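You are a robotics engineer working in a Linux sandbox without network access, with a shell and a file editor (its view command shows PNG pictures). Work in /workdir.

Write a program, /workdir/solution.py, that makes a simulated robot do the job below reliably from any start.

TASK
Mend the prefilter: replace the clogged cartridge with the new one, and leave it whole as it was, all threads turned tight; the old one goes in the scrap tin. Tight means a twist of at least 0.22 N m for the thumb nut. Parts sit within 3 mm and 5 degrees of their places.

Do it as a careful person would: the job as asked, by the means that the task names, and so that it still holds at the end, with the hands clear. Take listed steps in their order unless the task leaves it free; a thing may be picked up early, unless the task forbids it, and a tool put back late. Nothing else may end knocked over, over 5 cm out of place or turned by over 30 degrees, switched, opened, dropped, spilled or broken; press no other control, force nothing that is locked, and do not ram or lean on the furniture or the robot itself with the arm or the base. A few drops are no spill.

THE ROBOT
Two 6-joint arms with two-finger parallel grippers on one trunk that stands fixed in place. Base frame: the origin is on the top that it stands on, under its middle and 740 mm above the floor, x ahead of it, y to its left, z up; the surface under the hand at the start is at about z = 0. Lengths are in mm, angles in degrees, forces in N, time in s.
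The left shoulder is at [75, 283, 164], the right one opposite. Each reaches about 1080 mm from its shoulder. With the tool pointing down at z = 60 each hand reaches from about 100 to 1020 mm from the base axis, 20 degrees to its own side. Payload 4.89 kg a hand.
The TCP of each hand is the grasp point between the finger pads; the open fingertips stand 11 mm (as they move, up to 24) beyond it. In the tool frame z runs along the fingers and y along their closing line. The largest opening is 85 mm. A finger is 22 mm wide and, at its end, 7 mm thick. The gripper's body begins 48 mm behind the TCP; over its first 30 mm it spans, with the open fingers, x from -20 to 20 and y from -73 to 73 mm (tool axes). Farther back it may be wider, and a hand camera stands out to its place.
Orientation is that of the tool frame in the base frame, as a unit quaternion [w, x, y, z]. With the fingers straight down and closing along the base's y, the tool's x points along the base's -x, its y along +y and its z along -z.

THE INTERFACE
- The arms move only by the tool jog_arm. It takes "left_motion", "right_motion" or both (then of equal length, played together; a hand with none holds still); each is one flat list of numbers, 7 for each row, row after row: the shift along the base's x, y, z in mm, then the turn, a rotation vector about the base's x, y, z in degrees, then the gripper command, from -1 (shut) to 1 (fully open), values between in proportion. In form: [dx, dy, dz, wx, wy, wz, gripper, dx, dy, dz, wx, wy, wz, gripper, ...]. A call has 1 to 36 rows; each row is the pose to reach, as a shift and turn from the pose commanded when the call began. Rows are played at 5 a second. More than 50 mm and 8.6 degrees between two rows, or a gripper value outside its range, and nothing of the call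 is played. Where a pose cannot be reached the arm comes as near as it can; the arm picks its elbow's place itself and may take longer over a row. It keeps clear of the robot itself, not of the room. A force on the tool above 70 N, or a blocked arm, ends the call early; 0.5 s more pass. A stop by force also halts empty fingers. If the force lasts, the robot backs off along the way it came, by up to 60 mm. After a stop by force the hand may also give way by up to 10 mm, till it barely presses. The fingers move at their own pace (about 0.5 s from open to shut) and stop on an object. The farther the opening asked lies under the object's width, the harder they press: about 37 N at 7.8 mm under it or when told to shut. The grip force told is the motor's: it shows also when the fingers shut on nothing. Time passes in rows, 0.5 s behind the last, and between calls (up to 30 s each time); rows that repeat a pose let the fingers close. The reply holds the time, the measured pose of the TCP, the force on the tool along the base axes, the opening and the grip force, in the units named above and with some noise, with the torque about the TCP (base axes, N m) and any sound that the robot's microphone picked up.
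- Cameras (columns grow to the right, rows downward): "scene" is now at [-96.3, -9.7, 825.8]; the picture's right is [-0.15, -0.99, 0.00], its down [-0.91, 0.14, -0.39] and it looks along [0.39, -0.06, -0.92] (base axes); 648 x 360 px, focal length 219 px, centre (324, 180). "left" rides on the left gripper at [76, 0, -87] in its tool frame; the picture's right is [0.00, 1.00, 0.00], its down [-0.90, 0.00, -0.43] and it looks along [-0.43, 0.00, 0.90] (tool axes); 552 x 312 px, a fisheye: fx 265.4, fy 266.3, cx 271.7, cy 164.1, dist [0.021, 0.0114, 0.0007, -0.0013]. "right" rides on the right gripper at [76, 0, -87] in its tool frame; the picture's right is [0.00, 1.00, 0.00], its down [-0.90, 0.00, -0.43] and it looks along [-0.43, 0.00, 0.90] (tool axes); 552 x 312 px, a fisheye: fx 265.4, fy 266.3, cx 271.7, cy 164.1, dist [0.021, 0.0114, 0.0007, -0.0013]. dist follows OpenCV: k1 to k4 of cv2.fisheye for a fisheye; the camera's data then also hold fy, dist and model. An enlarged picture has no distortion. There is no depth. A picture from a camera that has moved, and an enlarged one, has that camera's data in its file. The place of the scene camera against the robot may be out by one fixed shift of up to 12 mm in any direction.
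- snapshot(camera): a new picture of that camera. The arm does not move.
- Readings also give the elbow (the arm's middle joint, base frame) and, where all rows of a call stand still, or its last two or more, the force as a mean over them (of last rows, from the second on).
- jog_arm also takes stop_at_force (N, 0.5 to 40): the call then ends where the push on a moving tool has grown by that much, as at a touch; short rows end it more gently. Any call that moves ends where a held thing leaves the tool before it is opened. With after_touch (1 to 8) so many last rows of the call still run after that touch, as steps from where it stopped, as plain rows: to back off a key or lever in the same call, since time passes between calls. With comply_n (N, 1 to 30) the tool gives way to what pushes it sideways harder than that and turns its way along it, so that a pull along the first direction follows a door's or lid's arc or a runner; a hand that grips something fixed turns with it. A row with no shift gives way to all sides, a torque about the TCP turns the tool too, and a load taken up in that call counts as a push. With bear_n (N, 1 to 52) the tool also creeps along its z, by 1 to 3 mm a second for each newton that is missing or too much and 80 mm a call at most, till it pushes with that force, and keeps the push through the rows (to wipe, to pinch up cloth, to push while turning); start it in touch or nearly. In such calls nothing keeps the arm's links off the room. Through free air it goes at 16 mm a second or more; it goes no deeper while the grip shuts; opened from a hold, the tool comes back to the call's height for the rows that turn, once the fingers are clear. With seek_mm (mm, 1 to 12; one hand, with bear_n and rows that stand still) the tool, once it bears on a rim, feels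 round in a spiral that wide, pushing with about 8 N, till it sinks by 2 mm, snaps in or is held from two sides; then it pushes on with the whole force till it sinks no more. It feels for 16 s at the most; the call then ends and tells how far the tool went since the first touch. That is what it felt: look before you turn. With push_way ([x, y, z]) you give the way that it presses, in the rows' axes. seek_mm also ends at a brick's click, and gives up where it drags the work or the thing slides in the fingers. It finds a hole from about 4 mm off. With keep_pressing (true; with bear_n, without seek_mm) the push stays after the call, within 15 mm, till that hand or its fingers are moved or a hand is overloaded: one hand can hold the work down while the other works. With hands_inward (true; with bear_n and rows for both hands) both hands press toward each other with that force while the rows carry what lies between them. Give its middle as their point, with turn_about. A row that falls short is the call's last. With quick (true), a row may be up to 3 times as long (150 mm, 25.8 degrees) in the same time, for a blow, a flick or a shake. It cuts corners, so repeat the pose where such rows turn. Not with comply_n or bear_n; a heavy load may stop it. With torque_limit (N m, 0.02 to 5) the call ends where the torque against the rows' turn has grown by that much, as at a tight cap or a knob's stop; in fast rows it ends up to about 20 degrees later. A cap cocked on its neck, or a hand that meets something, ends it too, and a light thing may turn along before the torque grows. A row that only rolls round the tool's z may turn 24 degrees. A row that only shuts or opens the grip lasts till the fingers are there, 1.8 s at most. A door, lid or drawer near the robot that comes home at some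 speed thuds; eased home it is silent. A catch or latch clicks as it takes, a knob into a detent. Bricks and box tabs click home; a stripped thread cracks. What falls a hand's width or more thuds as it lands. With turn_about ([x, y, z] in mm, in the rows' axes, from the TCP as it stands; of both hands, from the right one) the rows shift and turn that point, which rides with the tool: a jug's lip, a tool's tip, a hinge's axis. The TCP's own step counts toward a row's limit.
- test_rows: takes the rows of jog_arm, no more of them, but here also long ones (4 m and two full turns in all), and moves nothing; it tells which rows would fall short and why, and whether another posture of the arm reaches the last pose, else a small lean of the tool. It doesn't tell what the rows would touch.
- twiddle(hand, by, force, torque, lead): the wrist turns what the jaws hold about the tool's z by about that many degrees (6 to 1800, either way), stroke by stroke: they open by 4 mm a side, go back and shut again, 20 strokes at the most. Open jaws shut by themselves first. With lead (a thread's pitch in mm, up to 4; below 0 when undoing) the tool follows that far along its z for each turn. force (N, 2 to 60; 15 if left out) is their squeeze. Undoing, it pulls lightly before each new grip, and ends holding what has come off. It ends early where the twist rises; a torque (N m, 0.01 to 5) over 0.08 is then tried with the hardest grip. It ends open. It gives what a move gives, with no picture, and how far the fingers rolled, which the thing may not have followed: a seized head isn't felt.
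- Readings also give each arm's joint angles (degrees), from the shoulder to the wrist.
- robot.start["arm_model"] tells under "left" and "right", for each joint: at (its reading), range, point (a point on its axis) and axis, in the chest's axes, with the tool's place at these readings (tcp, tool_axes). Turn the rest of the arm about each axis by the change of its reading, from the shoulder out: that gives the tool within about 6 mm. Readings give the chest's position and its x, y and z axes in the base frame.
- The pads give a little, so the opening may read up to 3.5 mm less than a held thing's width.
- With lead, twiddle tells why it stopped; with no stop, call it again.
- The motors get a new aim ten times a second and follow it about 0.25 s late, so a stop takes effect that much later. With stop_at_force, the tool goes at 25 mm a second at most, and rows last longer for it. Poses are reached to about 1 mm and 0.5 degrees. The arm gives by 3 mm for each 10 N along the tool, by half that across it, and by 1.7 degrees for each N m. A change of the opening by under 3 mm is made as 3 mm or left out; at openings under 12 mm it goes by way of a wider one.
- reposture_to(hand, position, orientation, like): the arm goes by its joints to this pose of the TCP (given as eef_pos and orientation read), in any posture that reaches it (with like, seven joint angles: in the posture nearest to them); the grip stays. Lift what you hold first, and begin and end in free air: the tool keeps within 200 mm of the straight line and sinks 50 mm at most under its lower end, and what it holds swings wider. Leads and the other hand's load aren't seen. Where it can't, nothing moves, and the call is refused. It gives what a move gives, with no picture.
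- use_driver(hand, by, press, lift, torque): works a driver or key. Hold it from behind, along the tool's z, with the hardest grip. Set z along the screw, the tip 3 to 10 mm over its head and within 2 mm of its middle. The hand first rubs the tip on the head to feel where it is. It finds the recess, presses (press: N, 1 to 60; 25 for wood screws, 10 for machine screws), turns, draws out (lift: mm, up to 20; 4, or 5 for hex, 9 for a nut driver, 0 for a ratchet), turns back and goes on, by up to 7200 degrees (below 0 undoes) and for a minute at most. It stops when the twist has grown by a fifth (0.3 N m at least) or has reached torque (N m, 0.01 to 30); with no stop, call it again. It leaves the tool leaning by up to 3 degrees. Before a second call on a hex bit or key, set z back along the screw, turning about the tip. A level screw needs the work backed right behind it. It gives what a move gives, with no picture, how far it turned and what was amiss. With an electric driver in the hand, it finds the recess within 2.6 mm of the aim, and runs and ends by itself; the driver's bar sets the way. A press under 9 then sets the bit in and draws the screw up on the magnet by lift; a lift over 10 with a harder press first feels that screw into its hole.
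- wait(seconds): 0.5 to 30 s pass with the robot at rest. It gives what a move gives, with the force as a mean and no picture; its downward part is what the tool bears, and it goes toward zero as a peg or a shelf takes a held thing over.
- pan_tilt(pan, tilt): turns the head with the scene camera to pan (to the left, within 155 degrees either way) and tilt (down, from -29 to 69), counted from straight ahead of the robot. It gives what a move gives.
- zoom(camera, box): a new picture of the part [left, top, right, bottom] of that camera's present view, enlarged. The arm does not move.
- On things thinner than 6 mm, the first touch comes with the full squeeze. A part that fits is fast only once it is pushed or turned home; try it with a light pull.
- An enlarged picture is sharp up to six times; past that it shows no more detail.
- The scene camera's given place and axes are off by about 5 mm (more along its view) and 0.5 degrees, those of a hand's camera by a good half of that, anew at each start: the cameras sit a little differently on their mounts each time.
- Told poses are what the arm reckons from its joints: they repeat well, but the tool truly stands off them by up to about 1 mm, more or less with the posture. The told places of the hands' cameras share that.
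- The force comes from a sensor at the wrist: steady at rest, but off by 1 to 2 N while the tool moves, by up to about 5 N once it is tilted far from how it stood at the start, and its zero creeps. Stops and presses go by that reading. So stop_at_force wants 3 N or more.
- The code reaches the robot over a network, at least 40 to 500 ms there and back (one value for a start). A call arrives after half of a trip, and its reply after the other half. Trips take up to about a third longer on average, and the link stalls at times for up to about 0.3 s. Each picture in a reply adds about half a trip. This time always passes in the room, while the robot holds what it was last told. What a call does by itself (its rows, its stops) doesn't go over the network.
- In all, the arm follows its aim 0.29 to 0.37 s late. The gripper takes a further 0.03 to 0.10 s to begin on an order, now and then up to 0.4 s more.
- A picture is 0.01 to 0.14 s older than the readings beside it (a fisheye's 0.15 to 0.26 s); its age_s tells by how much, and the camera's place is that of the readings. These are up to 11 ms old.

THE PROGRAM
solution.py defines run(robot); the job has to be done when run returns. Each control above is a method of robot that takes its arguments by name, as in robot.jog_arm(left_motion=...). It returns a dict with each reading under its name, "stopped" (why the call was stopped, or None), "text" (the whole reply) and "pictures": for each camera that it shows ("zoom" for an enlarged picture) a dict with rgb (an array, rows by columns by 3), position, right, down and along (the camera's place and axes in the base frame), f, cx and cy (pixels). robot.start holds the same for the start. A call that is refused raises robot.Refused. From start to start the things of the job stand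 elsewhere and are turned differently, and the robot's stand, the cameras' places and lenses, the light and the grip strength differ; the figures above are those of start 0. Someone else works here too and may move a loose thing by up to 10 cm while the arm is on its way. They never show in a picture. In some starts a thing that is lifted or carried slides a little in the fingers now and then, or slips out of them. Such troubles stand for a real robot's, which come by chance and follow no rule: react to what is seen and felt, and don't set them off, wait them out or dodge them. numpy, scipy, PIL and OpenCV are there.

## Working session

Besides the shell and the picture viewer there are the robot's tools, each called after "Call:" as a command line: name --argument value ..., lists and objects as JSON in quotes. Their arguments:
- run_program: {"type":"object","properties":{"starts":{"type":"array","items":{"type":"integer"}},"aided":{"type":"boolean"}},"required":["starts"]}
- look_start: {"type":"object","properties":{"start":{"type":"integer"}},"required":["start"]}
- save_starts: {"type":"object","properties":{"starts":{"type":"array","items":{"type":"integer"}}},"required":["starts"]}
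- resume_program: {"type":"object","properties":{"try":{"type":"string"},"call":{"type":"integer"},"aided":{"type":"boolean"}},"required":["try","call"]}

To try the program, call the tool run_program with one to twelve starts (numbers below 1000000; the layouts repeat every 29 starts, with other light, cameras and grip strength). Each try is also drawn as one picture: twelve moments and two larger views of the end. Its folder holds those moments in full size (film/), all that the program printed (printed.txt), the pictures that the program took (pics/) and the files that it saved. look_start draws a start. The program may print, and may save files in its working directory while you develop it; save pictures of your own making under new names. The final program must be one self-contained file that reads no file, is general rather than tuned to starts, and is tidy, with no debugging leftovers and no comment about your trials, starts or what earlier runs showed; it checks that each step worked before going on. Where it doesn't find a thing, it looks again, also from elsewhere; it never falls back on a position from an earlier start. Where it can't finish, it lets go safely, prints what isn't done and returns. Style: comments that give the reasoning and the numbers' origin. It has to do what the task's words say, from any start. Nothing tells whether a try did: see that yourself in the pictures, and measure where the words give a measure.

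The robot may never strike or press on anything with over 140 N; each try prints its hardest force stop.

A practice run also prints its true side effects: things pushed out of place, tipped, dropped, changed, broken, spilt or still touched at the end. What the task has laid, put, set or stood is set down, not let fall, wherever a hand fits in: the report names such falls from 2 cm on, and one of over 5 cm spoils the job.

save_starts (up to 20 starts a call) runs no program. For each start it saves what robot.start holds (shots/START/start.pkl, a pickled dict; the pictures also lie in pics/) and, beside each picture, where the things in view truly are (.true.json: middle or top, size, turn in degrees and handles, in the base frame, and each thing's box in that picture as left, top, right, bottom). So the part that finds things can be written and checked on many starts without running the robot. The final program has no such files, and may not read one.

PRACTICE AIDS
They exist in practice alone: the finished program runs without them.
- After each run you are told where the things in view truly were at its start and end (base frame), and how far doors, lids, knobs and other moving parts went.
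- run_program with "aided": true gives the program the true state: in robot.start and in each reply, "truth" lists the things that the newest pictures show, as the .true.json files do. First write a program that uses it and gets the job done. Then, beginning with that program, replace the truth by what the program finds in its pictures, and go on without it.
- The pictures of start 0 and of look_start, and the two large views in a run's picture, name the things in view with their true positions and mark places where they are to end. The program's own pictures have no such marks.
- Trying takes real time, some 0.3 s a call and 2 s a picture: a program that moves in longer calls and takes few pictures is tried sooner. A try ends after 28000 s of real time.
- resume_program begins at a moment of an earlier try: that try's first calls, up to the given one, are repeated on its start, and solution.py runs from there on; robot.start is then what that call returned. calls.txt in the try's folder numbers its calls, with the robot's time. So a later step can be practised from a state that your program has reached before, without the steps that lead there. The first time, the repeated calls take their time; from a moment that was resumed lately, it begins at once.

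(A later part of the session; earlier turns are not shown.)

```bash
cd /workdir && cat src/a_head.py src/b_vision.py | sed -n '420,520p'; cat src/c_arm.py
```

```text
    # the wrong ones: shake it along and across the line of sight.
    sight = view.camera()[1]
    for nudge in (sight[0], -sight[0], sight[1], -sight[1], 3 * sight[2], -3 * sight[2]):
        start = best.foot + nudge + part.height * (best.axes[:, 2] - UP)
        spin = Rotation.from_matrix(best.axes).as_rotvec(degrees=True)[2]
        other = fit([view], part, start, turn(spin * UP), rise, tilt, windows=(1, 1, 0.7))
        best = max(best, other, key=lambda s: s.quality)
    # Chance edges meet up to a third of an outline, the part itself two thirds or more.
    return best if best.quality > 0.5 else None


def spins(part):
    """Turns about its own axis from which to start a fit: only the nut's lobes show them."""
    return (0, 20, 40) if part.solids[0][3] else (0,)


def pose_guesses(view, part, centre, reach):
    """Score, foot and axes, best first, for a part round centre that may lie any way up.

    Its outline changes with the line of sight, so the bench is searched tile by
    tile, each with the outline as it would show in the tile's middle.
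    """
    count = int(np.ceil(reach / 60))
    half = reach / count
    steps = (2 * np.arange(count) + 1) * half - reach
    likeness, eye, found = view.likeness(part.colour), view.camera()[0], []
    # The housing's wall is clear: only its cap shows the colour.
    core = (125 if part is HOUSING else part.height / 2) * UP
    for (tilt, rise), x, y in product(part.rests, steps, steps):
        lean = turn([0, tilt, 0])
        middle = centre + (x, y, rise + (lean @ core)[2])
        cells = grid(middle, half + 130 * (part is HOUSING) + 60)
        colour = ring_mean(view.plan(likeness, cells, middle[2]), 0, 10).clip(0)
        colour[np.abs(cells - at_height(middle, 0)).max(2) > half + 3] = 0
        if colour.max() < 0.15:
            continue
        grain = view.grain(cells, middle[2])
        for heading in range(0, 360 if tilt % 180 else 1, 10):
            axes = turn(heading * UP) @ lean
            points, ways = outline(part._replace(edges=()), (eye - middle) @ axes + core)
            # Where the rays through the outline, and through points just along it, meet the map.
            rays = middle - eye + (np.array([points, points + ways]) - core) @ axes.T
            here, along = (eye - middle + rays * (middle[2] - eye[2]) / rays[..., 2:])[..., :2]
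            normals = np.arctan2(*(along - here).T[::-1]) + np.pi / 2
            score = rim_score(grain, here, normals) * np.sqrt(colour)
            found.append((score.max(), at_height(peak(score, cells), middle[2]) - axes @ core, axes))
    distinct = []
    for score, foot, axes in sorted(found, key=lambda guess: -guess[0]):
        if score > 0.12 and not any(apart(foot, other) < 25 and axes[:, 2] @ others[:, 2] > 0.85
                                    for _, other, others in distinct):
            distinct.append((score, foot, axes))
    return [guess for guess in distinct if guess[0] > 0.5 * distinct[0][0]]


def middle_of(part, foot, axes):
    return foot + part.height / 2 * axes[:, 2]


def lowest(part, foot, axes):
    """The height of the part's lowest point."""
    return min(foot[2] + z * axes[2, 2] - radius * np.hypot(*axes[:2, 2])
               for radius, bottom, top, _ in part.solids for z in (bottom, top))


def best_fit(views, part, starts):
    """The best fit from these poses, one of which is within some 5 mm and 8 degrees of the part's."""
    return max((fit(views, part, foot, axes @ turn(spin * UP), 4, 5, windows=(6, 4, 3, 2, 2))
                for foot, axes in starts for spin in spins(part)), key=lambda s: s.quality)


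def measure_lying(views, part, rough_foot, rough_axes):
    """The pose of a part, any way up, that is within some 5 mm and 15 degrees of a guess."""
    solid = part._replace(edges=())
    first = best_fit(views, solid, [(rough_foot, rough_axes)])
    fits = [first]
    if 0.35 < first.quality < 0.75:
        # One side may have caught on a stronger edge close by, or one end be propped up.
        starts = [(at_height(first.foot + nudge, rough_foot[2]), first.axes)
                  for nudge in 6 * np.r_[PLUMB[:2], -PLUMB[:2]]]
        middle = at_height(middle_of(part, first.foot, first.axes), middle_of(part, rough_foot, rough_axes)[2])
        for axes in (rough_axes @ turn([0, angle, 0]) for angle in (-20, 20)):
            starts.append((middle + part.height / 6 * UP - part.height / 2 * axes[:, 2], axes))
        fits += [fit(views, solid, *start, 3, 3, windows=(4, 3, 2, 2)) for start in starts]
    foot, axes, quality, mount = max(fits, key=lambda s: s.quality)
    # It may lie on or against something, but that is less likely than the guess,
    # and it hardly lies in the bench.
    height, tilt = lowest(part, foot, axes), tilt_of(axes) - tilt_of(rough_axes)
    quality *= np.exp(-(height / (10 + part.height / 2 if height < 0 else 80)) ** 2 - (tilt / 50) ** 2)
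    if height < 2 and abs(tilt) < 8:        # it rests on the bench as guessed
        heading = np.degrees(np.arctan2(axes[1, 2], axes[0, 2]))
        middle, axes = middle_of(part, foot, axes), turn(heading * UP) @ turn([0, tilt_of(rough_axes), 0])
        foot = at_height(middle - part.height / 2 * axes[:, 2], rough_foot[2])
    return Sighting(foot, axes, quality, mount)

# -------------------------------------------------------------------- an arm

DOWN = np.diag([-1.0, 1.0, -1.0])       # tool axes at yaw 0: the camera is on the robot's side
TRAVEL = 310        # TCP height at which the fingertips clear the 265 mm leaflet
CARRY = 195         # height of a carried part's foot: clear of the whole filter
TIPS = 22.5         # how far the fingertips reach past the TCP when they hold a part
HOVER = 45          # TCP over a part's top for a close-up, with the fingertips still clear
SLANT = 40          # up to this skew in the fingers, a leaning hand can stand a part up
CROSSWISE = 70      # from this skew on, the other hand has room to take it by its top
PLAY = 18           # how much wider than a part the jaws open round it
# Out of the head camera's view and of the other arm's way.
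REST = {'left': np.array([480.0, 400, 500]), 'right': np.array([480.0, -260, 500])}
BERTH = 140         # from the resting hand: half its width, 73, and the other one's wrist, 60

# test_rows knows nothing of the room.  The hands keep inside these corners, well
# over the bench, which has racks behind it and a wall along the right arm's base.
CORNERS = np.array([[0, -430], [720, 650]])
# The right elbow and wrist, some 65 mm thick about their middles, stay within
# 45 mm of the base's axis on the wall's side.
WALL_LIMIT = -465
# Where the straight way is barred, the hand comes upright and goes round by one of these.
DETOURS = (420, 50), (400, -250)

# The TCP's position, the tool's turn about the vertical (counted on past 180, as
# the wrist has to turn) and its lean in its own axes.
Pose = namedtuple('Pose', 'position yaw lean', defaults=[PLUMB])


def axes_of(pose):
    return turn(pose.yaw * UP) @ DOWN @ pose.lean


def pose_of(position, axes, about=0):
    """The pose with these tool axes whose yaw is nearest to about."""
    _, _, z, w = Rotation.from_matrix(axes @ DOWN).as_quat()
    yaw = 2 * np.degrees(np.arctan2(z, w))
    yaw += 360 * round((about - yaw) / 360)
    return Pose(position, yaw, DOWN @ turn(-yaw * UP) @ axes)


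def pointing(position, yaw, way):
    """The pose whose tool is swung from straight down till it points this way."""
    return Pose(position, yaw, swing(UP, way @ turn(yaw * UP) @ DOWN))


def moved(pose, shift):
    return pose._replace(position=pose.position + shift)


def backed(pose, distance):
    return moved(pose, -distance * axes_of(pose)[:, 2])


def hand_balls(pose, opening):
    """The hand as balls: their middles and radii.  The last six are the wrist, any way round."""
    half = opening / 2
    balls = [(x, side * y, z, radius) for side in (1, -1) for x, y, z, radius in (
        (6, half + 4, 18, 4), (-6, half + 4, 18, 4), (6, half + 5, 6, 5), (-6, half + 5, 6, 5),    # pads
        (0, half + 10, -8, 11), (0, half / 2 + 32, -35, 20), (0, 45, -63, 22))]                    # links
    balls += [(0, 0, -68, 20), (0, 0, -120, 45), (0, 0, -180, 45), (76, 0, -87, 32)]   # body, camera
    balls += [(*turn(bearing * UP)[:2, 0] * 100, -242, 60) for bearing in range(0, 360, 60)]
    balls = np.array(balls, float)
    return pose.position + balls[:, :3] @ axes_of(pose).T, balls[:, 3]


def line(start, goal, step, sweep):
    """Poses from start to goal, at most step mm and sweep degrees apart."""
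    lean = Rotation.from_matrix(start.lean.T @ goal.lean).as_rotvec(degrees=True)
    shift, yaw = goal.position - start.position, goal.yaw - start.yaw
    count = int(max(np.linalg.norm(shift) / step, (abs(yaw) + np.linalg.norm(lean)) / sweep)) + 1
    return [Pose(start.position + k * shift, start.yaw + k * yaw, start.lean @ turn(k * lean))
            for k in np.arange(1, count + 1) / count]


def inside(points):
    """How far each point is inside CORNERS."""
    return np.minimum(points[..., :2] - CORNERS[0], CORNERS[1] - points[..., :2]).min(-1)


def rightmost_joint(pose):
    """The least y of the right arm's elbow and wrist at this pose.

    The lengths are those of robot.start['arm_model']: the arm turns about
    (60, -420) with its shoulder 164 high; upper arm 425, forearm 392; the wrist
    then steps 133 to the left, 100 ahead and 242 along the tool to the TCP.
    """
    tool = axes_of(pose)[:, 2]
    wrist = pose.position - 242 * tool - (60, -420, 164)
    bearing = np.arctan2(wrist[1], wrist[0]) - np.arcsin(min(1, 133 / np.hypot(*wrist[:2])))
    ahead = np.array([np.cos(bearing), np.sin(bearing), 0])
    step = np.cross(tool, np.cross(UP, ahead))
    wrist -= 100 * step / np.linalg.norm(step)
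    out, span = wrist @ ahead, np.hypot(wrist @ ahead, wrist[2])
    bend = np.arccos(np.clip((425 ** 2 + span ** 2 - 392 ** 2) / (2 * 425 * span), -1, 1))
    elbow = 425 * np.cos(np.arctan2(wrist[2], out) + bend)
    return -420 + min(elbow * ahead[1], out * ahead[1])


class Arm:
    """One arm with its gripper and camera.  readings is shared by both arms."""

    def __init__(self, robot, readings, side):
        self.robot, self.readings, self.side = robot, readings, side
        self.grip = 1.0                         # the gripper's standing order
        self.held = None                        # the part in the fingers
        self.width = 0                          # where they hold it
        self.grasp = None                       # its foot and its axis, in the tool frame
        self.rod = None                         # the rod's foot as this arm measures it
        self.trail = []                         # the corners of its ways since it last rested
        picture = self.call('snapshot', camera=side)['pictures'][side]
        self.mount = np.r_[(picture['position'] - self.tcp) @ self.tool, 0, 0, 0]
        self.first_view = self.view(picture)

    # What the arm tells.

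    @property
    def tcp(self):
        return np.array(self.readings[self.side + '_eef_pos'], float)

    @property
    def tool(self):
        w, x, y, z = self.readings[self.side + '_orientation']
        return Rotation.from_quat([x, y, z, w]).as_matrix()

    @property
    def opening(self):
        return self.readings[self.side + '_grip_width']

    def joint(self, index):
        """The first or last joint's angle; the two arms count them opposite ways round."""
        return self.readings[self.side + '_joint angles'][index] * (1 if self.side == 'left' else -1)

    @property
    def pose(self):
        return pose_of(self.tcp, self.tool, about=self.joint(-1) - self.joint(0))

    @property
    def foot(self):
        """Where the held part's foot is."""
        return self.tcp + self.tool @ self.grasp[0]

    @property
    def part_axes(self):
        return self.tool @ swing(-UP, self.grasp[1]) @ DOWN

    @property
    def skew(self):
        """The held part's angle against a square grip from above."""
        return between(self.grasp[1], -UP)

    @property
    def hang(self):
        """How far the fingertips or what they hold reach down from the TCP."""
        return max(24, self.tcp[2] - lowest(self.held, self.foot, self.part_axes)) if self.held else 24

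    @property
    def slipped(self):
        return self.held is not None and self.opening < self.width - 5

    def call(self, control, **arguments):
        try:
            reply = getattr(self.robot, control)(**arguments)
        except self.robot.Refused as refusal:
            raise Mishap(f'{control} was refused: {refusal}') from refusal
        self.readings.update(reply)
        return reply

    # Looking.

    def view(self, picture):
        return View(picture, (self.tcp, self.tool, self.opening), self.mount)

    def snapshot(self):
        return self.view(self.call('snapshot', camera=self.side)['pictures'][self.side])

    def close_up(self, point, radius):
        # The camera rides on the tool, so the first picture tells where a point shows.
        first = self.first_view
        point = first.hand[0] + first.hand[1] @ ((point - self.tcp) @ self.tool)
        half = radius * first.picture['f'] / np.linalg.norm(point - first.camera()[0])
        pixel, size = first.project(point), first.log.shape[1::-1]
        box = np.r_[np.maximum(pixel - half, 0), np.minimum(pixel + half, size)]
        reply = self.call('zoom', camera=self.side, box=[int(edge) for edge in box])
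        return self.view(reply['pictures']['zoom'])

    def inspect(self, part, foot, axes=PLUMB, rise=2, tilt=0):
        """Measure a part that should be about there; None if it isn't."""
        view = self.close_up(foot + (part.height - 10) * axes[:, 2], part.face[1] + 28)
        seen = measure(view.turned(axes), part, foot @ axes, rise, tilt)
        return seen and seen._replace(foot=axes @ seen.foot, axes=axes @ seen.axes)

    # Moving.

    def rows(self, poses):
        numbers, last = [], np.zeros(3)
        for pose in poses:
            vector = Rotation.from_matrix(axes_of(pose) @ self.tool.T).as_rotvec(degrees=True)
            if vector @ last < -90 ** 2:        # past half a turn: keep counting on
                vector *= 1 - 360 / np.linalg.norm(vector)
            numbers += [*(pose.position - self.tcp), *vector, self.grip]
            last = vector
        return [float(number) for number in numbers]

    def play(self, numbers, **options):
        """Run rows.  Tells whether one of the options' limits ended them."""
        stopped = self.call('jog_arm', **{self.side + '_motion': numbers}, **options)['stopped']
        if self.slipped:
            raise Mishap(f'the {self.held.name} slipped out of the fingers')
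        if stopped and not options:
            raise Mishap(f'the {self.side} arm was stopped: {stopped}')
        return bool(stopped)

    def go(self, goal, speed=150, **options):
        """Move straight to a pose, and tell whether a limit ended the move first."""
        # Five rows a second; the last pose is repeated while the arm catches up.
        poses = line(self.pose, goal, speed / 5, 8) + [goal]
        for first in range(0, len(poses), 36):
            if self.play(self.rows(poses[first:first + 36]), **options):
                return True
        if np.linalg.norm(self.tcp - goal.position) > 6:
            raise Mishap(f'the {self.side} arm fell short of {goal.position.round()}')
        return False

    def settle(self, goal, speed=60):
        """Go to a pose in free air and trim away what the arm is off by."""
        for _ in range(3):
            self.go(goal, speed)
            off = Rotation.from_matrix(axes_of(goal) @ self.tool.T).magnitude()
            if np.linalg.norm(self.tcp - goal.position) < 0.35 and np.degrees(off) < 0.3:
                return

    def feel(self, goal, force, speed=25):
        """Move slowly toward a pose.  Tells whether something was met with this force."""
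        return self.go(goal, speed, stop_at_force=force)

    def shifted(self, shift):
        return moved(self.pose, shift)

    def lower(self, goal):
        """Come down through what should be free air, feeling for what may have been put there."""
        if self.tcp[2] > CARRY + self.hang > goal.position[2]:
            self.go(goal._replace(position=at_height(goal.position, CARRY + self.hang)))
        if self.feel(goal, 10):
            raise Mishap(f'something is in the way at {self.tcp.round()}')

    def raised(self, pose, to):
        """The pose, no lower than the hand has to be on its way to that point."""
        height = TRAVEL
        if self.held:
            # The lower a part is carried, the less comes of a fall.  Only far behind
            # the filter has the leaflet, which slopes back, risen to that height.
            low = CARRY + self.hang
            height = low if max(self.tcp[0], to[0]) < self.rod[0] + 190 else max(low, TRAVEL)
        return moved(pose, max(height - pose.position[2], 0) * UP)

    def rise(self):
        self.travel([self.raised(self.pose, self.tcp)])

    def leeway(self, pose):
        """How far within its bounds the arm is at this pose."""
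        other = REST['left' if self.side == 'right' else 'right']
        wall = rightmost_joint(pose) - WALL_LIMIT if self.side == 'right' else np.inf
        return min(inside(pose.position), apart(pose.position, other) - BERTH, wall)

    def route(self, goal, back=0):
        """The corners of a way up and over everything to above a pose, or None if there is none.

        The pose itself has to be in reach too, and the last back mm along its tool.
        """
        here, near = self.pose, backed(goal, back)
        up, over = (self.raised(pose, near.position) for pose in (here, near))
        detours = [[self.raised(here, point)._replace(lean=PLUMB),
                    self.raised(Pose(at_height(point, 0), 0), near.position), over]
                   for point in DETOURS[:1 if self.side == 'left' else 2]]
        for way in ([up, over], *detours):
            corners = [here, *way, near, goal]
            poses = [pose for start, end in zip(corners, corners[1:]) for pose in line(start, end, 70, 30)]
            # An arm that stands out of bounds already may come back.
            if min(map(self.leeway, poses)) < min(0, self.leeway(here) - 5, self.leeway(up) - 5):
                continue
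            rows = self.rows(poses[::-1][::len(poses) // 37 + 1][::-1])
            if 'every row is in reach' in self.robot.test_rows(**{self.side + '_motion': rows}):
                return way
        return None

    def travel(self, way):
        if len(line(self.pose, way[0], 2, 2)) > 1:
            self.go(way[0], 80 if self.held else 150)
        for corner in way[1:]:
            self.go(corner, 120 if self.held else 200)
        self.trail += way

    def travel_to(self, goal):
        way = self.route(goal)
        if way is None:
            raise Mishap(f'the {self.side} arm has no way to {goal.position.round()}')
        self.travel(way)

    def way_home(self):
        """A way to the rest.  Where there is none, the hand first goes back the way it came."""
        while (way := self.route(Pose(REST[self.side], 0))) is None:
            if not self.trail:
                raise Mishap(f'the {self.side} arm has no way back')
            self.go(self.trail.pop(), 80)
        return way

    def rest(self):
        if np.linalg.norm(self.tcp - REST[self.side]) > 10:
            self.travel(self.way_home())
            self.trail = []

    # The wrist, for the nut.  Angles count anticlockwise as seen from above.

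    def spin(self, angle, step=24, lead=0, **options):
        """Roll the tool, following a thread of this lead.  Tells whether a limit ended it."""
        count = int(abs(angle) / (step - 0.1)) + 1
        axis, numbers = -self.tool[:, 2], []
        for k in np.arange(1, count + 1) / count:
            numbers += [*(k * angle / 360 * lead * axis), *(k * angle * axis), self.grip]
        return self.play([float(number) for number in numbers], **options)

    def wind_to(self, wrist):
        self.spin(wrist - self.joint(-1))

    # The fingers.

    def set_jaws(self, *openings):
        grips = [opening / 42.5 - 1 for opening in openings]
        self.grip = grips[-1]
        self.play([float(number) for grip in grips + [self.grip] * 2 for number in (0, 0, 0, 0, 0, 0, grip)])

    def open_for(self, width):
        self.held, opening = None, min(width + PLAY, 85)
        for _ in range(2):
            self.set_jaws(opening)
            if abs(self.opening - opening) < 6:
                return
        raise Mishap('the jaws do not open')

    def clamp(self, part, width):
        for _ in range(2):
            # By steps, so that a finger which meets something else does so gently.
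            self.set_jaws(*np.arange(self.opening - 5, width - 3, -5)[-6:], 0)
            # The pads give by up to 3.5 mm; wider, something else has been caught as well.
            if -4 < self.opening - width < 1.2:
                self.held, self.width = part, width
                self.grasp = (part.height + part.lift) * UP, -UP
                return
        raise Mishap(f'the jaws shut to {self.opening} mm, which is not the {part.name}')

    def check_grasp(self):
        """See how the part sits in the fingers now, for it may have slid.  Tells whether it shows."""
        seen = self.inspect(self.held, self.foot, self.part_axes, rise=4, tilt=6)
        if seen:
            self.grasp = (seen.foot - self.tcp) @ self.tool, seen.axes[:, 2] @ self.tool
        return seen is not None

    def check_swivel(self):
        """The same for a part that is held crosswise, which may have swivelled between the pads."""
        part, foot, axes = self.held, self.foot, self.part_axes
        view = self.close_up(middle_of(part, foot, axes), part.height / 2 + 30)
        swivels = [turn(angle * self.tool[:, 1]) for angle in range(-96, 97, 12)]
        seen = best_fit([view], part._replace(edges=()),
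                        [(self.tcp + swivel @ (foot - self.tcp), swivel @ axes) for swivel in swivels])
        # The further from where it was, the better the fit has to be.
        if seen.quality > 0.55 + min(between(seen.axes[:, 2], axes[:, 2]), 30) / 250:
            self.grasp = (seen.foot - self.tcp) @ self.tool, seen.axes[:, 2] @ self.tool
        if part in CARTRIDGES and self.skew > 180 - SLANT:
            self.grasp = self.grasp[0] + part.height * self.grasp[1], -self.grasp[1]

    def holding_at(self, foot, yaw):
        """The pose in which the held part stands upright with its foot there."""
        own_foot, axis = self.grasp
        pose = Pose(foot, yaw, swing(axis, -UP))
        return moved(pose, -axes_of(pose) @ own_foot)
```

```bash
cd /workdir && sed -n '1,430p' src/d_job.py
```

```text
# ------------------------------------------------------------------- the job

BENCH, BENCH_REACH = np.array([330.0, -20, 0]), 360     # what the head camera searches
# Arm, x, y and yaw from which the hands look at the rest: behind the filter,
# to the sides, and back at the arms' own bases.
LOOKOUTS = (('left', 330, 60, 0), ('left', 400, 380, 0), ('left', 300, 150, 135),
            ('right', 380, -230, 0), ('right', 330, -100, -135))
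# What an upright hand cannot reach: round the arms' bases and the head's post.
UNREACHED = ((60, 420, 250), (60, -420, 250), (0, 0, 100))
MEETING = np.array([520.0, 50, 430])    # where the hands pass a part, well over the leaflet
STROKE = 280        # of the wrist's 350 degrees
TOUCH = 100         # the awkwardness of a hand that would touch something
TRIES = 6           # goes at one step before giving up


def cost_of(option):
    return option[0]


def margin(spots):
    """How far each spot is from what an upright hand cannot reach."""
    rims = [np.linalg.norm(spots[..., :2] - (x, y), axis=-1) - radius for x, y, radius in UNREACHED]
    return np.min([*rims, inside(spots)], axis=0)


def distances(points, things):
    """How far each point is outside the nearest of these upright cylinders: x, y, radius, height."""
    aside = np.linalg.norm(points[:, None, :2] - things[:, :2], axis=2) - things[:, 2]
    above = points[:, 2:] - things[:, 3]
    return (np.hypot(aside.clip(0), above.clip(0)) + np.maximum(aside, above).clip(max=0)).min(1)


class Job:
    def __init__(self, robot):
        self.robot = robot
        readings = dict(robot.start)
        self.left, self.right = (Arm(robot, readings, side) for side in ('left', 'right'))
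        self.arm = self.left        # the one at work; the other one rests
        self.places = {}            # each part's foot, as last seen
        self.fallen = {}            # the axes of those that do not stand
        self.rod = None
        self.spigots = None         # their direction
        self.tin = None             # middle, yaw
        self.head_shift = np.zeros(3)       # what the head camera is off by
        self.cells = grid(BENCH, BENCH_REACH)
        self.bare = None            # for each cell, how far the bench is bare round it
        self.aim = None             # the pose that a hand last set out for
        self.shunned = []           # those that led to a mishap in this step
        self.scrapped = False       # whether the clogged cartridge has been stood in the tin
        self.picked_at = None       # where a fallen part was picked up

    @property
    def other(self):
        return self.right if self.arm is self.left else self.left

    # Where things are.

    def on_rod(self, part):
        return apart(self.places[part], self.rod) < 12

    def fitted(self, part):
        foot = self.places[part]
        return apart(foot, self.rod) < 2.5 and abs(foot[2] - part.seat) < 1.8

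    def in_tin(self, point):
        middle, yaw = self.tin
        return (np.abs((point - middle) @ turn(yaw * UP))[:2] < TIN_SIZE / 2).all()

    def middle(self, part):
        return middle_of(part, self.places[part], self.fallen.get(part, PLUMB))

    def note(self, part, foot, axes=PLUMB):
        self.fallen.pop(part, None)
        floor = TIN_FLOOR * self.in_tin(foot)
        if tilt_of(axes) > 5:
            self.fallen[part] = axes
        else:
            foot = foot + part.height * (axes[:, 2] - UP)       # it is gripped by its top
            if abs(foot[2] - floor) < 8:                        # better known than seen
                foot = at_height(foot, floor)
        self.places[part] = foot

    def taken(self, part, middle):
        """Whether another part is there: by their edges the two cartridges are alike."""
        return any(np.linalg.norm(middle - self.middle(other)) < 25 and not self.on_rod(other)
                   for other in self.places if other is not part)

    def possible(self, part, foot, axes):
        """Whether the part can be there.  The filter's base and the robot itself look like parts too."""
        middle = middle_of(part, foot, axes)
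        in_base = apart(middle, self.rod) < 45 and lowest(part, foot, axes) < 15
        # More than 80 mm in, no lean of the hand would reach it anyway.
        return inside(middle) > 0 and margin(middle) > -80 and not in_base and not self.taken(part, middle)

    def doubtful(self, spot):
        """Whether a spot may be on the leaflet, whose pictures and folds look like the parts."""
        if spot[0] < self.rod[0] + 70 or self.in_tin(spot):
            return False
        # The leaflet has no blank 80 mm across.
        return np.linalg.norm(self.cells[self.bare > 40] - at_height(spot, 0), axis=1).min() > 45

    def obstacles(self, but):
        """Everything but one part, as upright cylinders: x, y, radius, height."""
        # The filter's base, its screw tabs, its rod and its spigots; then the tin's walls.
        things = [(*self.rod[:2], radius, height) for radius, height in ((46, 34), (66, 6), (4, ROD_TOP))]
        things += [(*(self.rod + k * self.spigots)[:2], 7, 20) for k in np.linspace(-82, 82, 25)]
        middle, yaw = self.tin
        for k in np.linspace(-1, 1, 25):
            for point in ((k, 1), (k, -1), (1, k), (-1, k)):
                things.append((*middle[:2] + turn(yaw * UP)[:2, :2] @ (point * TIN_SIZE / 2), 3, TIN_RIM))
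        for part in set(self.places) - {but}:
            axis, radius = self.fallen.get(part, PLUMB)[:, 2], part.solids[0][0] + 1
            for x, y, z in self.places[part] + np.linspace(0, part.height, 5)[:, None] * axis:
                things.append((x, y, radius, z + radius * np.hypot(*axis[:2])))
        return np.array(things)

    # Looking for them.

    def survey(self):
        """The bench through the head camera, with both arms out of its way."""
        self.arm.rest()
        view = View(self.arm.call('snapshot', camera='scene')['pictures']['scene'])
        corners = view.project(BENCH + np.array([[x, y, 0] for x in (-260, 290) for y in (-400, 400)]))
        box = np.r_[np.maximum(corners.min(0), 0), np.minimum(corners.max(0), view.log.shape[1::-1])]
        picture = self.arm.call('zoom', camera='scene', box=[int(edge) for edge in box])['pictures']['zoom']
        return View({**picture, 'position': picture['position'] + self.head_shift})

    def views(self):
        """One view of the bench after another, each with the middle of what it shows."""
        yield self.survey(), BENCH
        for side, x, y, yaw in LOOKOUTS:
            self.use(getattr(self, side))
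            way = self.arm.route(Pose(np.array([x, y, 380.0]), yaw))
            if way:
                self.arm.travel(way)
                yield self.arm.snapshot(), (x, y, 0) + 150 * turn(yaw * UP)[:, 0]

    def seek(self, part):
        """Roughly where a part stands on the bench."""
        for view, centre in self.views():
            for foot in guesses(view, part, centre, BENCH_REACH):
                return foot
        raise Mishap(f'the {part.name} is nowhere to be seen')

    def seek_tin(self):
        for view, centre in self.views():
            middle, yaw, score = find_tin(view, centre, BENCH_REACH - 60)
            if score > 0.72:            # the leaflet's panels and the planks make up to 0.6
                self.tin = middle, yaw
                return
        raise Mishap('the scrap tin is nowhere to be seen')

    def confirm(self, part, feet, slack=8):
        """Enlarge each guess and note the first at which the part really stands, if any."""
        for foot in feet:
            if not self.taken(part, middle_of(part, foot, PLUMB)):
                seen = self.arm.inspect(part, foot, rise=slack / 2)
                # The height tells a part from its picture in the leaflet, and its head from its foot.
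                if seen and abs(seen.foot[2] - foot[2]) < slack:
                    self.note(part, seen.foot)
                    return True
        return False

    def glance(self):
        """Look round from where the hand is, and note what has been moved."""
        view = self.arm.snapshot()
        middle, yaw, score = find_tin(view, self.tin[0], 110)
        if score > 0.72:
            self.tin = middle, yaw
        for part, foot in self.places.items():
            if part is not self.arm.held and part not in self.fallen and not self.on_rod(part):
                feet = guesses(view, part, foot, 110)
                if all(apart(guess, foot) > 10 for guess in feet):
                    self.confirm(part, feet[:1])
        return view

    def identify(self, part, middle):
        """Look at a spot from two sides, and note the part's pose if that is what lies there."""
        points = [Pose(at_height(middle - back * turn(yaw * UP)[:, 0], TRAVEL), yaw)
                  for back in (0, 100, 200) for yaw in (0, -90, 90, -160, 160)]
        first = self.reach(points)
        if first is None:
            return False
        views = [self.arm.close_up(middle, part.height / 2 + 55)]
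        found = pose_guesses(views[0], part, at_height(middle, 0), part.height / 2 + 30)[:10]
        if found and self.reach([point for point in points if point.yaw != first.yaw]):
            views.append(self.arm.close_up(middle, part.height / 2 + 55))
        sightings = [measure_lying(views, part, foot, axes) for _, foot, axes in found]
        for foot, axes, quality, _ in sorted(sightings, key=lambda s: -s.quality):
            # Chance edges make up to 0.45 of an outline.  Half of the new cartridge's
            # is two straight lines round something pale, which the tin has too.
            needed = 0.7 if self.doubtful(middle_of(part, foot, axes)) else 0.62 if part is NEW else 0.48
            if quality > needed and self.possible(part, foot, axes):
                self.note(part, foot, axes)
                return True
        return False

    def look_on_rod(self, part):
        """Note the part's pose if it has slid back to its seat, or hangs askew on its way there."""
        seat, views = at_height(self.rod, part.seat), []
        for yaw in (0, -90):
            if not self.reach([Pose(at_height(self.rod, TRAVEL), yaw)]):
                return False
            if not views and self.confirm(part, [seat + 6 * (part is NUT) * UP], slack=10):
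                return True
            views.append(self.arm.close_up(seat + (part.height + 10) * UP, 65))
        # A housing whose hole has missed the rod stands 27 mm high on the rod's tip.
        tilts = [PLUMB] + [turn(8 * turn(bearing * UP)[:, 0]) for bearing in range(0, 360, 60)]
        seen = best_fit(views, part, [(seat + rise * UP, axes) for rise in (6, 26) for axes in tilts])
        # What shows under its seat is the part that it sits on.
        found = seen.quality > 0.6 and seen.foot[2] > part.seat - 5
        if found:
            self.note(part, seen.foot, seen.axes)
        return found

    def search(self, part):
        """Find a part that may have been moved or have fallen, over or not."""
        last, checked = self.middle(part), [self.rod]
        if apart(last, self.rod) < 60 and self.look_on_rod(part):
            return
        if tilt_of(self.fallen.get(part, PLUMB)) > 5 and self.identify(part, last):
            return          # it still lies where it was seen
        for view, centre in self.views():
            poses = [(foot, PLUMB) for foot in guesses(view, part, centre, BENCH_REACH)]
            poses += [guess[1:] for guess in pose_guesses(view, part, centre, BENCH_REACH)]
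            spots = []
            for middle in (middle_of(part, *pose) for pose in poses):
                fresh = all(apart(middle, spot) > 35 for spot in checked + spots)
                if fresh and inside(middle) > 0 and margin(middle) > -80 and not self.taken(part, middle):
                    spots.append(middle)
            likeliest = sorted(spots, key=self.doubtful)[:5]
            for middle in sorted(likeliest, key=lambda spot: apart(spot, last) + 500 * self.doubtful(spot)):
                checked.append(middle)
                if self.identify(part, middle):
                    return
        raise Mishap(f'the {part.name} is nowhere to be seen')

    # Choosing an arm and a pose.

    def use(self, arm):
        if arm is not self.arm:
            self.arm.rest()
            self.arm = arm

    def suits(self, arm, point):
        """Far back is beside the leaflet, and the arm from the other side would come down on that."""
        return point[0] < self.rod[0] + 150 or (point[1] > self.rod[1]) == (arm is self.left)

    def reach(self, poses, back=0):
        """Bring a hand over the first of these poses that it can get to, and return that."""
        poses = sorted(poses, key=lambda pose: any(
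            np.linalg.norm(pose.position - bad.position) < 25 and np.trace(axes_of(pose).T @ axes_of(bad)) > 2.85
            for bad in self.shunned))       # a trace of 2.85 is a turn of 22 degrees
        for first in range(0, len(poses), 10):
            suited = [arm for arm in (self.arm, self.other) if self.suits(arm, poses[first].position)]
            for arm in [self.arm] if self.arm.held else suited:
                self.use(arm)
                for pose in poses[first:first + 10]:
                    way = arm.route(pose, back)
                    if way:
                        self.aim = pose
                        arm.travel(way)
                        return pose
        return None

    def awkwardness(self, pose, width, things):
        """How little room these obstacles leave the open hand; under 10 is ample."""
        middles, radii = hand_balls(pose, width + PLAY)
        gaps = distances(middles, things) - radii
        # What gets between the fingertips would be gripped too.
        span = np.linspace((0, -width / 2 - 8, TIPS), (0, width / 2 + 8, TIPS), 12)
        caught = distances(pose.position + span @ axes_of(pose).T, things).min() < 0
        # The leaflet slopes back from somewhere behind the filter: the less that way the better.
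        behind = (middles @ (1, 0, -0.6) + radii).max() - self.rod[0] - 80
        return (((20 - gaps).clip(0) ** 2).sum() / 40 + TOUCH * (gaps.min() < 1) + TOUCH * caught
                + max(behind, 0) / 4 + abs(pose.yaw) / 12)

    def square_grasps(self, part):
        """Poses that grip a standing part's top from straight above, the roomiest first."""
        foot, things = self.places[part], self.obstacles(part)
        things = things[np.linalg.norm(things[:, :2] - foot[:2], axis=1) > 12]     # not the stack it is in
        poses = [Pose(foot + (part.height + part.lift) * UP, yaw) for yaw in range(-135, 136, 15)]
        ranked = sorted(((self.awkwardness(pose, part.width, things), pose) for pose in poses), key=cost_of)
        return [pose for cost, pose in ranked if cost < TOUCH or self.on_rod(part)]

    def skew_grasps(self, part, foot, own_axes):
        """Poses that grip a part askew, each after its cost: by its top, or crosswise round its widest."""
        axis, (radius, bottom, top, lobe) = own_axes[:, 2], part.solids[0]
        floor = max(lowest(part, foot, own_axes), 0) + 2.5
        things, ranked = self.obstacles(part), []
        leans = [(0, 0), *product((15, 30), range(0, 360, 30))]
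        for lean, bearing in leans:
            way = turn(bearing * UP) @ turn([0, lean, 0]) @ -UP
            skew = between(axis, -way)
            if 5 < skew < SLANT:
                # The pads' last 8 mm take the top; it is then stood up with the hand leaning by skew.
                heights, bite, width, fee = [part.height + part.lift + 8 - TIPS], 8, part.width, skew ** 2 / 40
            elif skew > CROSSWISE:
                heights = (bottom + top) / 2 + np.array([0, -15, -30] if top - bottom > 50 else [0])
                bite, width, fee = TIPS, 2 * (radius + lobe), 30
            else:
                continue
            # The jaws shut across the part's axis; along the tool it leaves them free.
            lines = ([np.cross(axis, way) / np.sin(np.radians(skew))] if skew < 174 else
                     [axes_of(pointing(foot, yaw, way))[:, 1] for yaw in range(0, 180, 30)])
            for jaws in (side * across for across in lines for side in (1, -1)):
                axes = np.c_[np.cross(jaws, way), jaws, way]
                # How far the fingers' corners hang under the middle between their tips.
                hang = 11 * abs(axes[2, 0]) + (width / 2 + PLAY / 2 + 7) * abs(axes[2, 1])
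                options = []
                # Off-centre, a finger may get in beside a wall; it rolls a lying cylinder aside.
                for height, aside in product(heights, (0, 6, -6, 15, -15)[:5 if top - bottom > 50 else 3]):
                    point = foot + height * axis + aside * jaws
                    depth = min(bite, (point[2] - hang - floor) / -way[2])
                    pose = pose_of(point + (depth - TIPS) * way, axes)
                    # Held off its middle it may swivel, and held shallowly it may slip.
                    risk = abs(aside) + (heights[0] - height) / 2 + 4 * max(8 - depth, 0)
                    cost = self.awkwardness(pose, width, things) + risk
                    options.append((cost, pose))
                cost, pose = min(options, key=cost_of)
                # A top that faces the camera leaves the other hand little room.
                cost += fee + lean ** 2 / 40 + 8 * (axis @ axes[:, 0] > 0.8)
                ranked.append((cost, pose))
                if abs(pose.yaw) > 120:         # the wrist may have to go the other way round
                    ranked.append((cost + 5, pose._replace(yaw=pose.yaw - np.copysign(360, pose.yaw))))
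        return ranked

    # Getting ready.

    def get_ready(self):
        self.right.rest()
        self.left.rest()
        self.arm.call('pan_tilt', pan=-5, tilt=64)      # the bench between the two shoulders
        rough = self.seek(FILTER)
        for arm in (self.right, self.left):
            self.use(arm)
            self.calibrate(rough)
        self.rod = self.left.rod
        self.places = {part: at_height(self.rod, part.seat) for part in (NUT, HOUSING, DISC, OLD)}
        for guess in guesses(self.survey(), FILTER, self.rod, 0)[:1]:
            self.head_shift += self.rod - guess
        view = self.survey()
        self.spigots, self.bare = find_spigots(view, self.rod), bare_bench(view, self.cells)
        self.seek_tin()
        self.places[NEW] = self.seek(NEW)

    def calibrate(self, rough):
        """Find the rod's axis and the camera's mount together.

        The filter stands still while the wrist turns over it, so whatever of it
        seems to turn along is the camera's error; two heights part the camera's
        shift from its turn.
        """
        arm = self.arm
        arm.travel_to(Pose(at_height(rough, TRAVEL), 0))
        found = guesses(arm.snapshot(), FILTER, rough, 20)
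        if not found:
            raise Mishap('the hand camera does not see the prefilter')
        rod, views, sightings = found[0], [], []
        low = FILTER.height + HOVER
        for z, yaw in ((TRAVEL, 0), (TRAVEL, -100), (low, -100), (low, 0), (low, 100)):
            arm.settle(Pose(at_height(rod, z), yaw), 100)
            views.append(arm.close_up(rod + 165 * UP, 58))
            sightings.append(measure(views[-1], FILTER, rod, rise=4))
            if sightings[-1] is None:
                raise Mishap('the hand camera cannot make out the prefilter')
        # First without the turn: each view shows the rod off by the camera's shift.
        matrix = np.vstack([np.c_[np.eye(3)[:, :2], -view.hand[1]] for view in views])
        x, y, *shift = np.linalg.lstsq(matrix, np.concatenate([s.foot for s in sightings]), rcond=None)[0]
        for view in views:
            view.mount = arm.mount + np.r_[shift, 0, 0, 0]
        best = fit(views, FILTER, np.array([x, y, 0]), sightings[-1].axes, rise=0.6, calibrate=True)
        if best.quality < 0.6:
            raise Mishap('the views of the prefilter do not agree')
        arm.rod, arm.mount = at_height(best.foot, 0), best.mount

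    # Picking up.

    def approach(self, part):
        """Bring the open hand close over the part.  Tells whether it stands there to be gripped."""
        for _ in range(4):
            foot = self.places[part]
            pose = None if part in self.fallen else self.reach(self.square_grasps(part))
            if pose is None:
                break
            self.arm.open_for(part.width)
            if not self.on_rod(part):
                if not self.confirm(part, guesses(self.glance(), part, foot, 110)):
                    break
                if apart(self.places[part], foot) > 10:
                    continue        # it has been moved: choose arm and yaw anew
            self.arm.lower(Pose(self.places[part] + (part.height + HOVER) * UP, pose.yaw))
            if not self.confirm(part, [self.places[part]], slack=6):
                break
            if apart(self.places[part], self.arm.tcp) < 10:
                return True
        return False

    def grip(self, part):
        """From close over the part, take hold of it."""
        arm, foot = self.arm, self.places[part]
        if part is NUT and self.on_rod(part):
            foot = at_height(arm.rod, foot[2])
        yaw = arm.pose.yaw
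        arm.settle(Pose(at_height(foot, arm.tcp[2]), yaw))
        pose = Pose(foot + (part.height + part.lift) * UP, yaw)
        if not arm.feel(pose, 8):
            arm.settle(pose)
        elif arm.tcp[2] > pose.position[2] + 6:     # up to there, the pads still get a hold
            raise Mishap(f'the fingers met something beside the {part.name}')
        arm.clamp(part, part.width)
        arm.grasp = (foot - arm.tcp) @ arm.tool * UP, -UP

    def fetch(self, part):
        """Get the part squarely into the fingers, wherever it is and however it lies."""
        for attempt in range(5):
            if self.approach(part):
                return self.grip(part)
            self.search(part)
            # What is found again and again but never stands square is propped up on something.
            propped = attempt > 1 and not self.on_rod(part)
            if part in self.fallen or propped or not self.reach(self.square_grasps(part)):
                self.grip_askew(part)
                self.arm.rise()
                if self.arm.skew > CROSSWISE - 5:
                    self.arm.check_swivel()
                if self.arm.skew > SLANT + 5:
                    return self.hand_over()
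                self.park()
```

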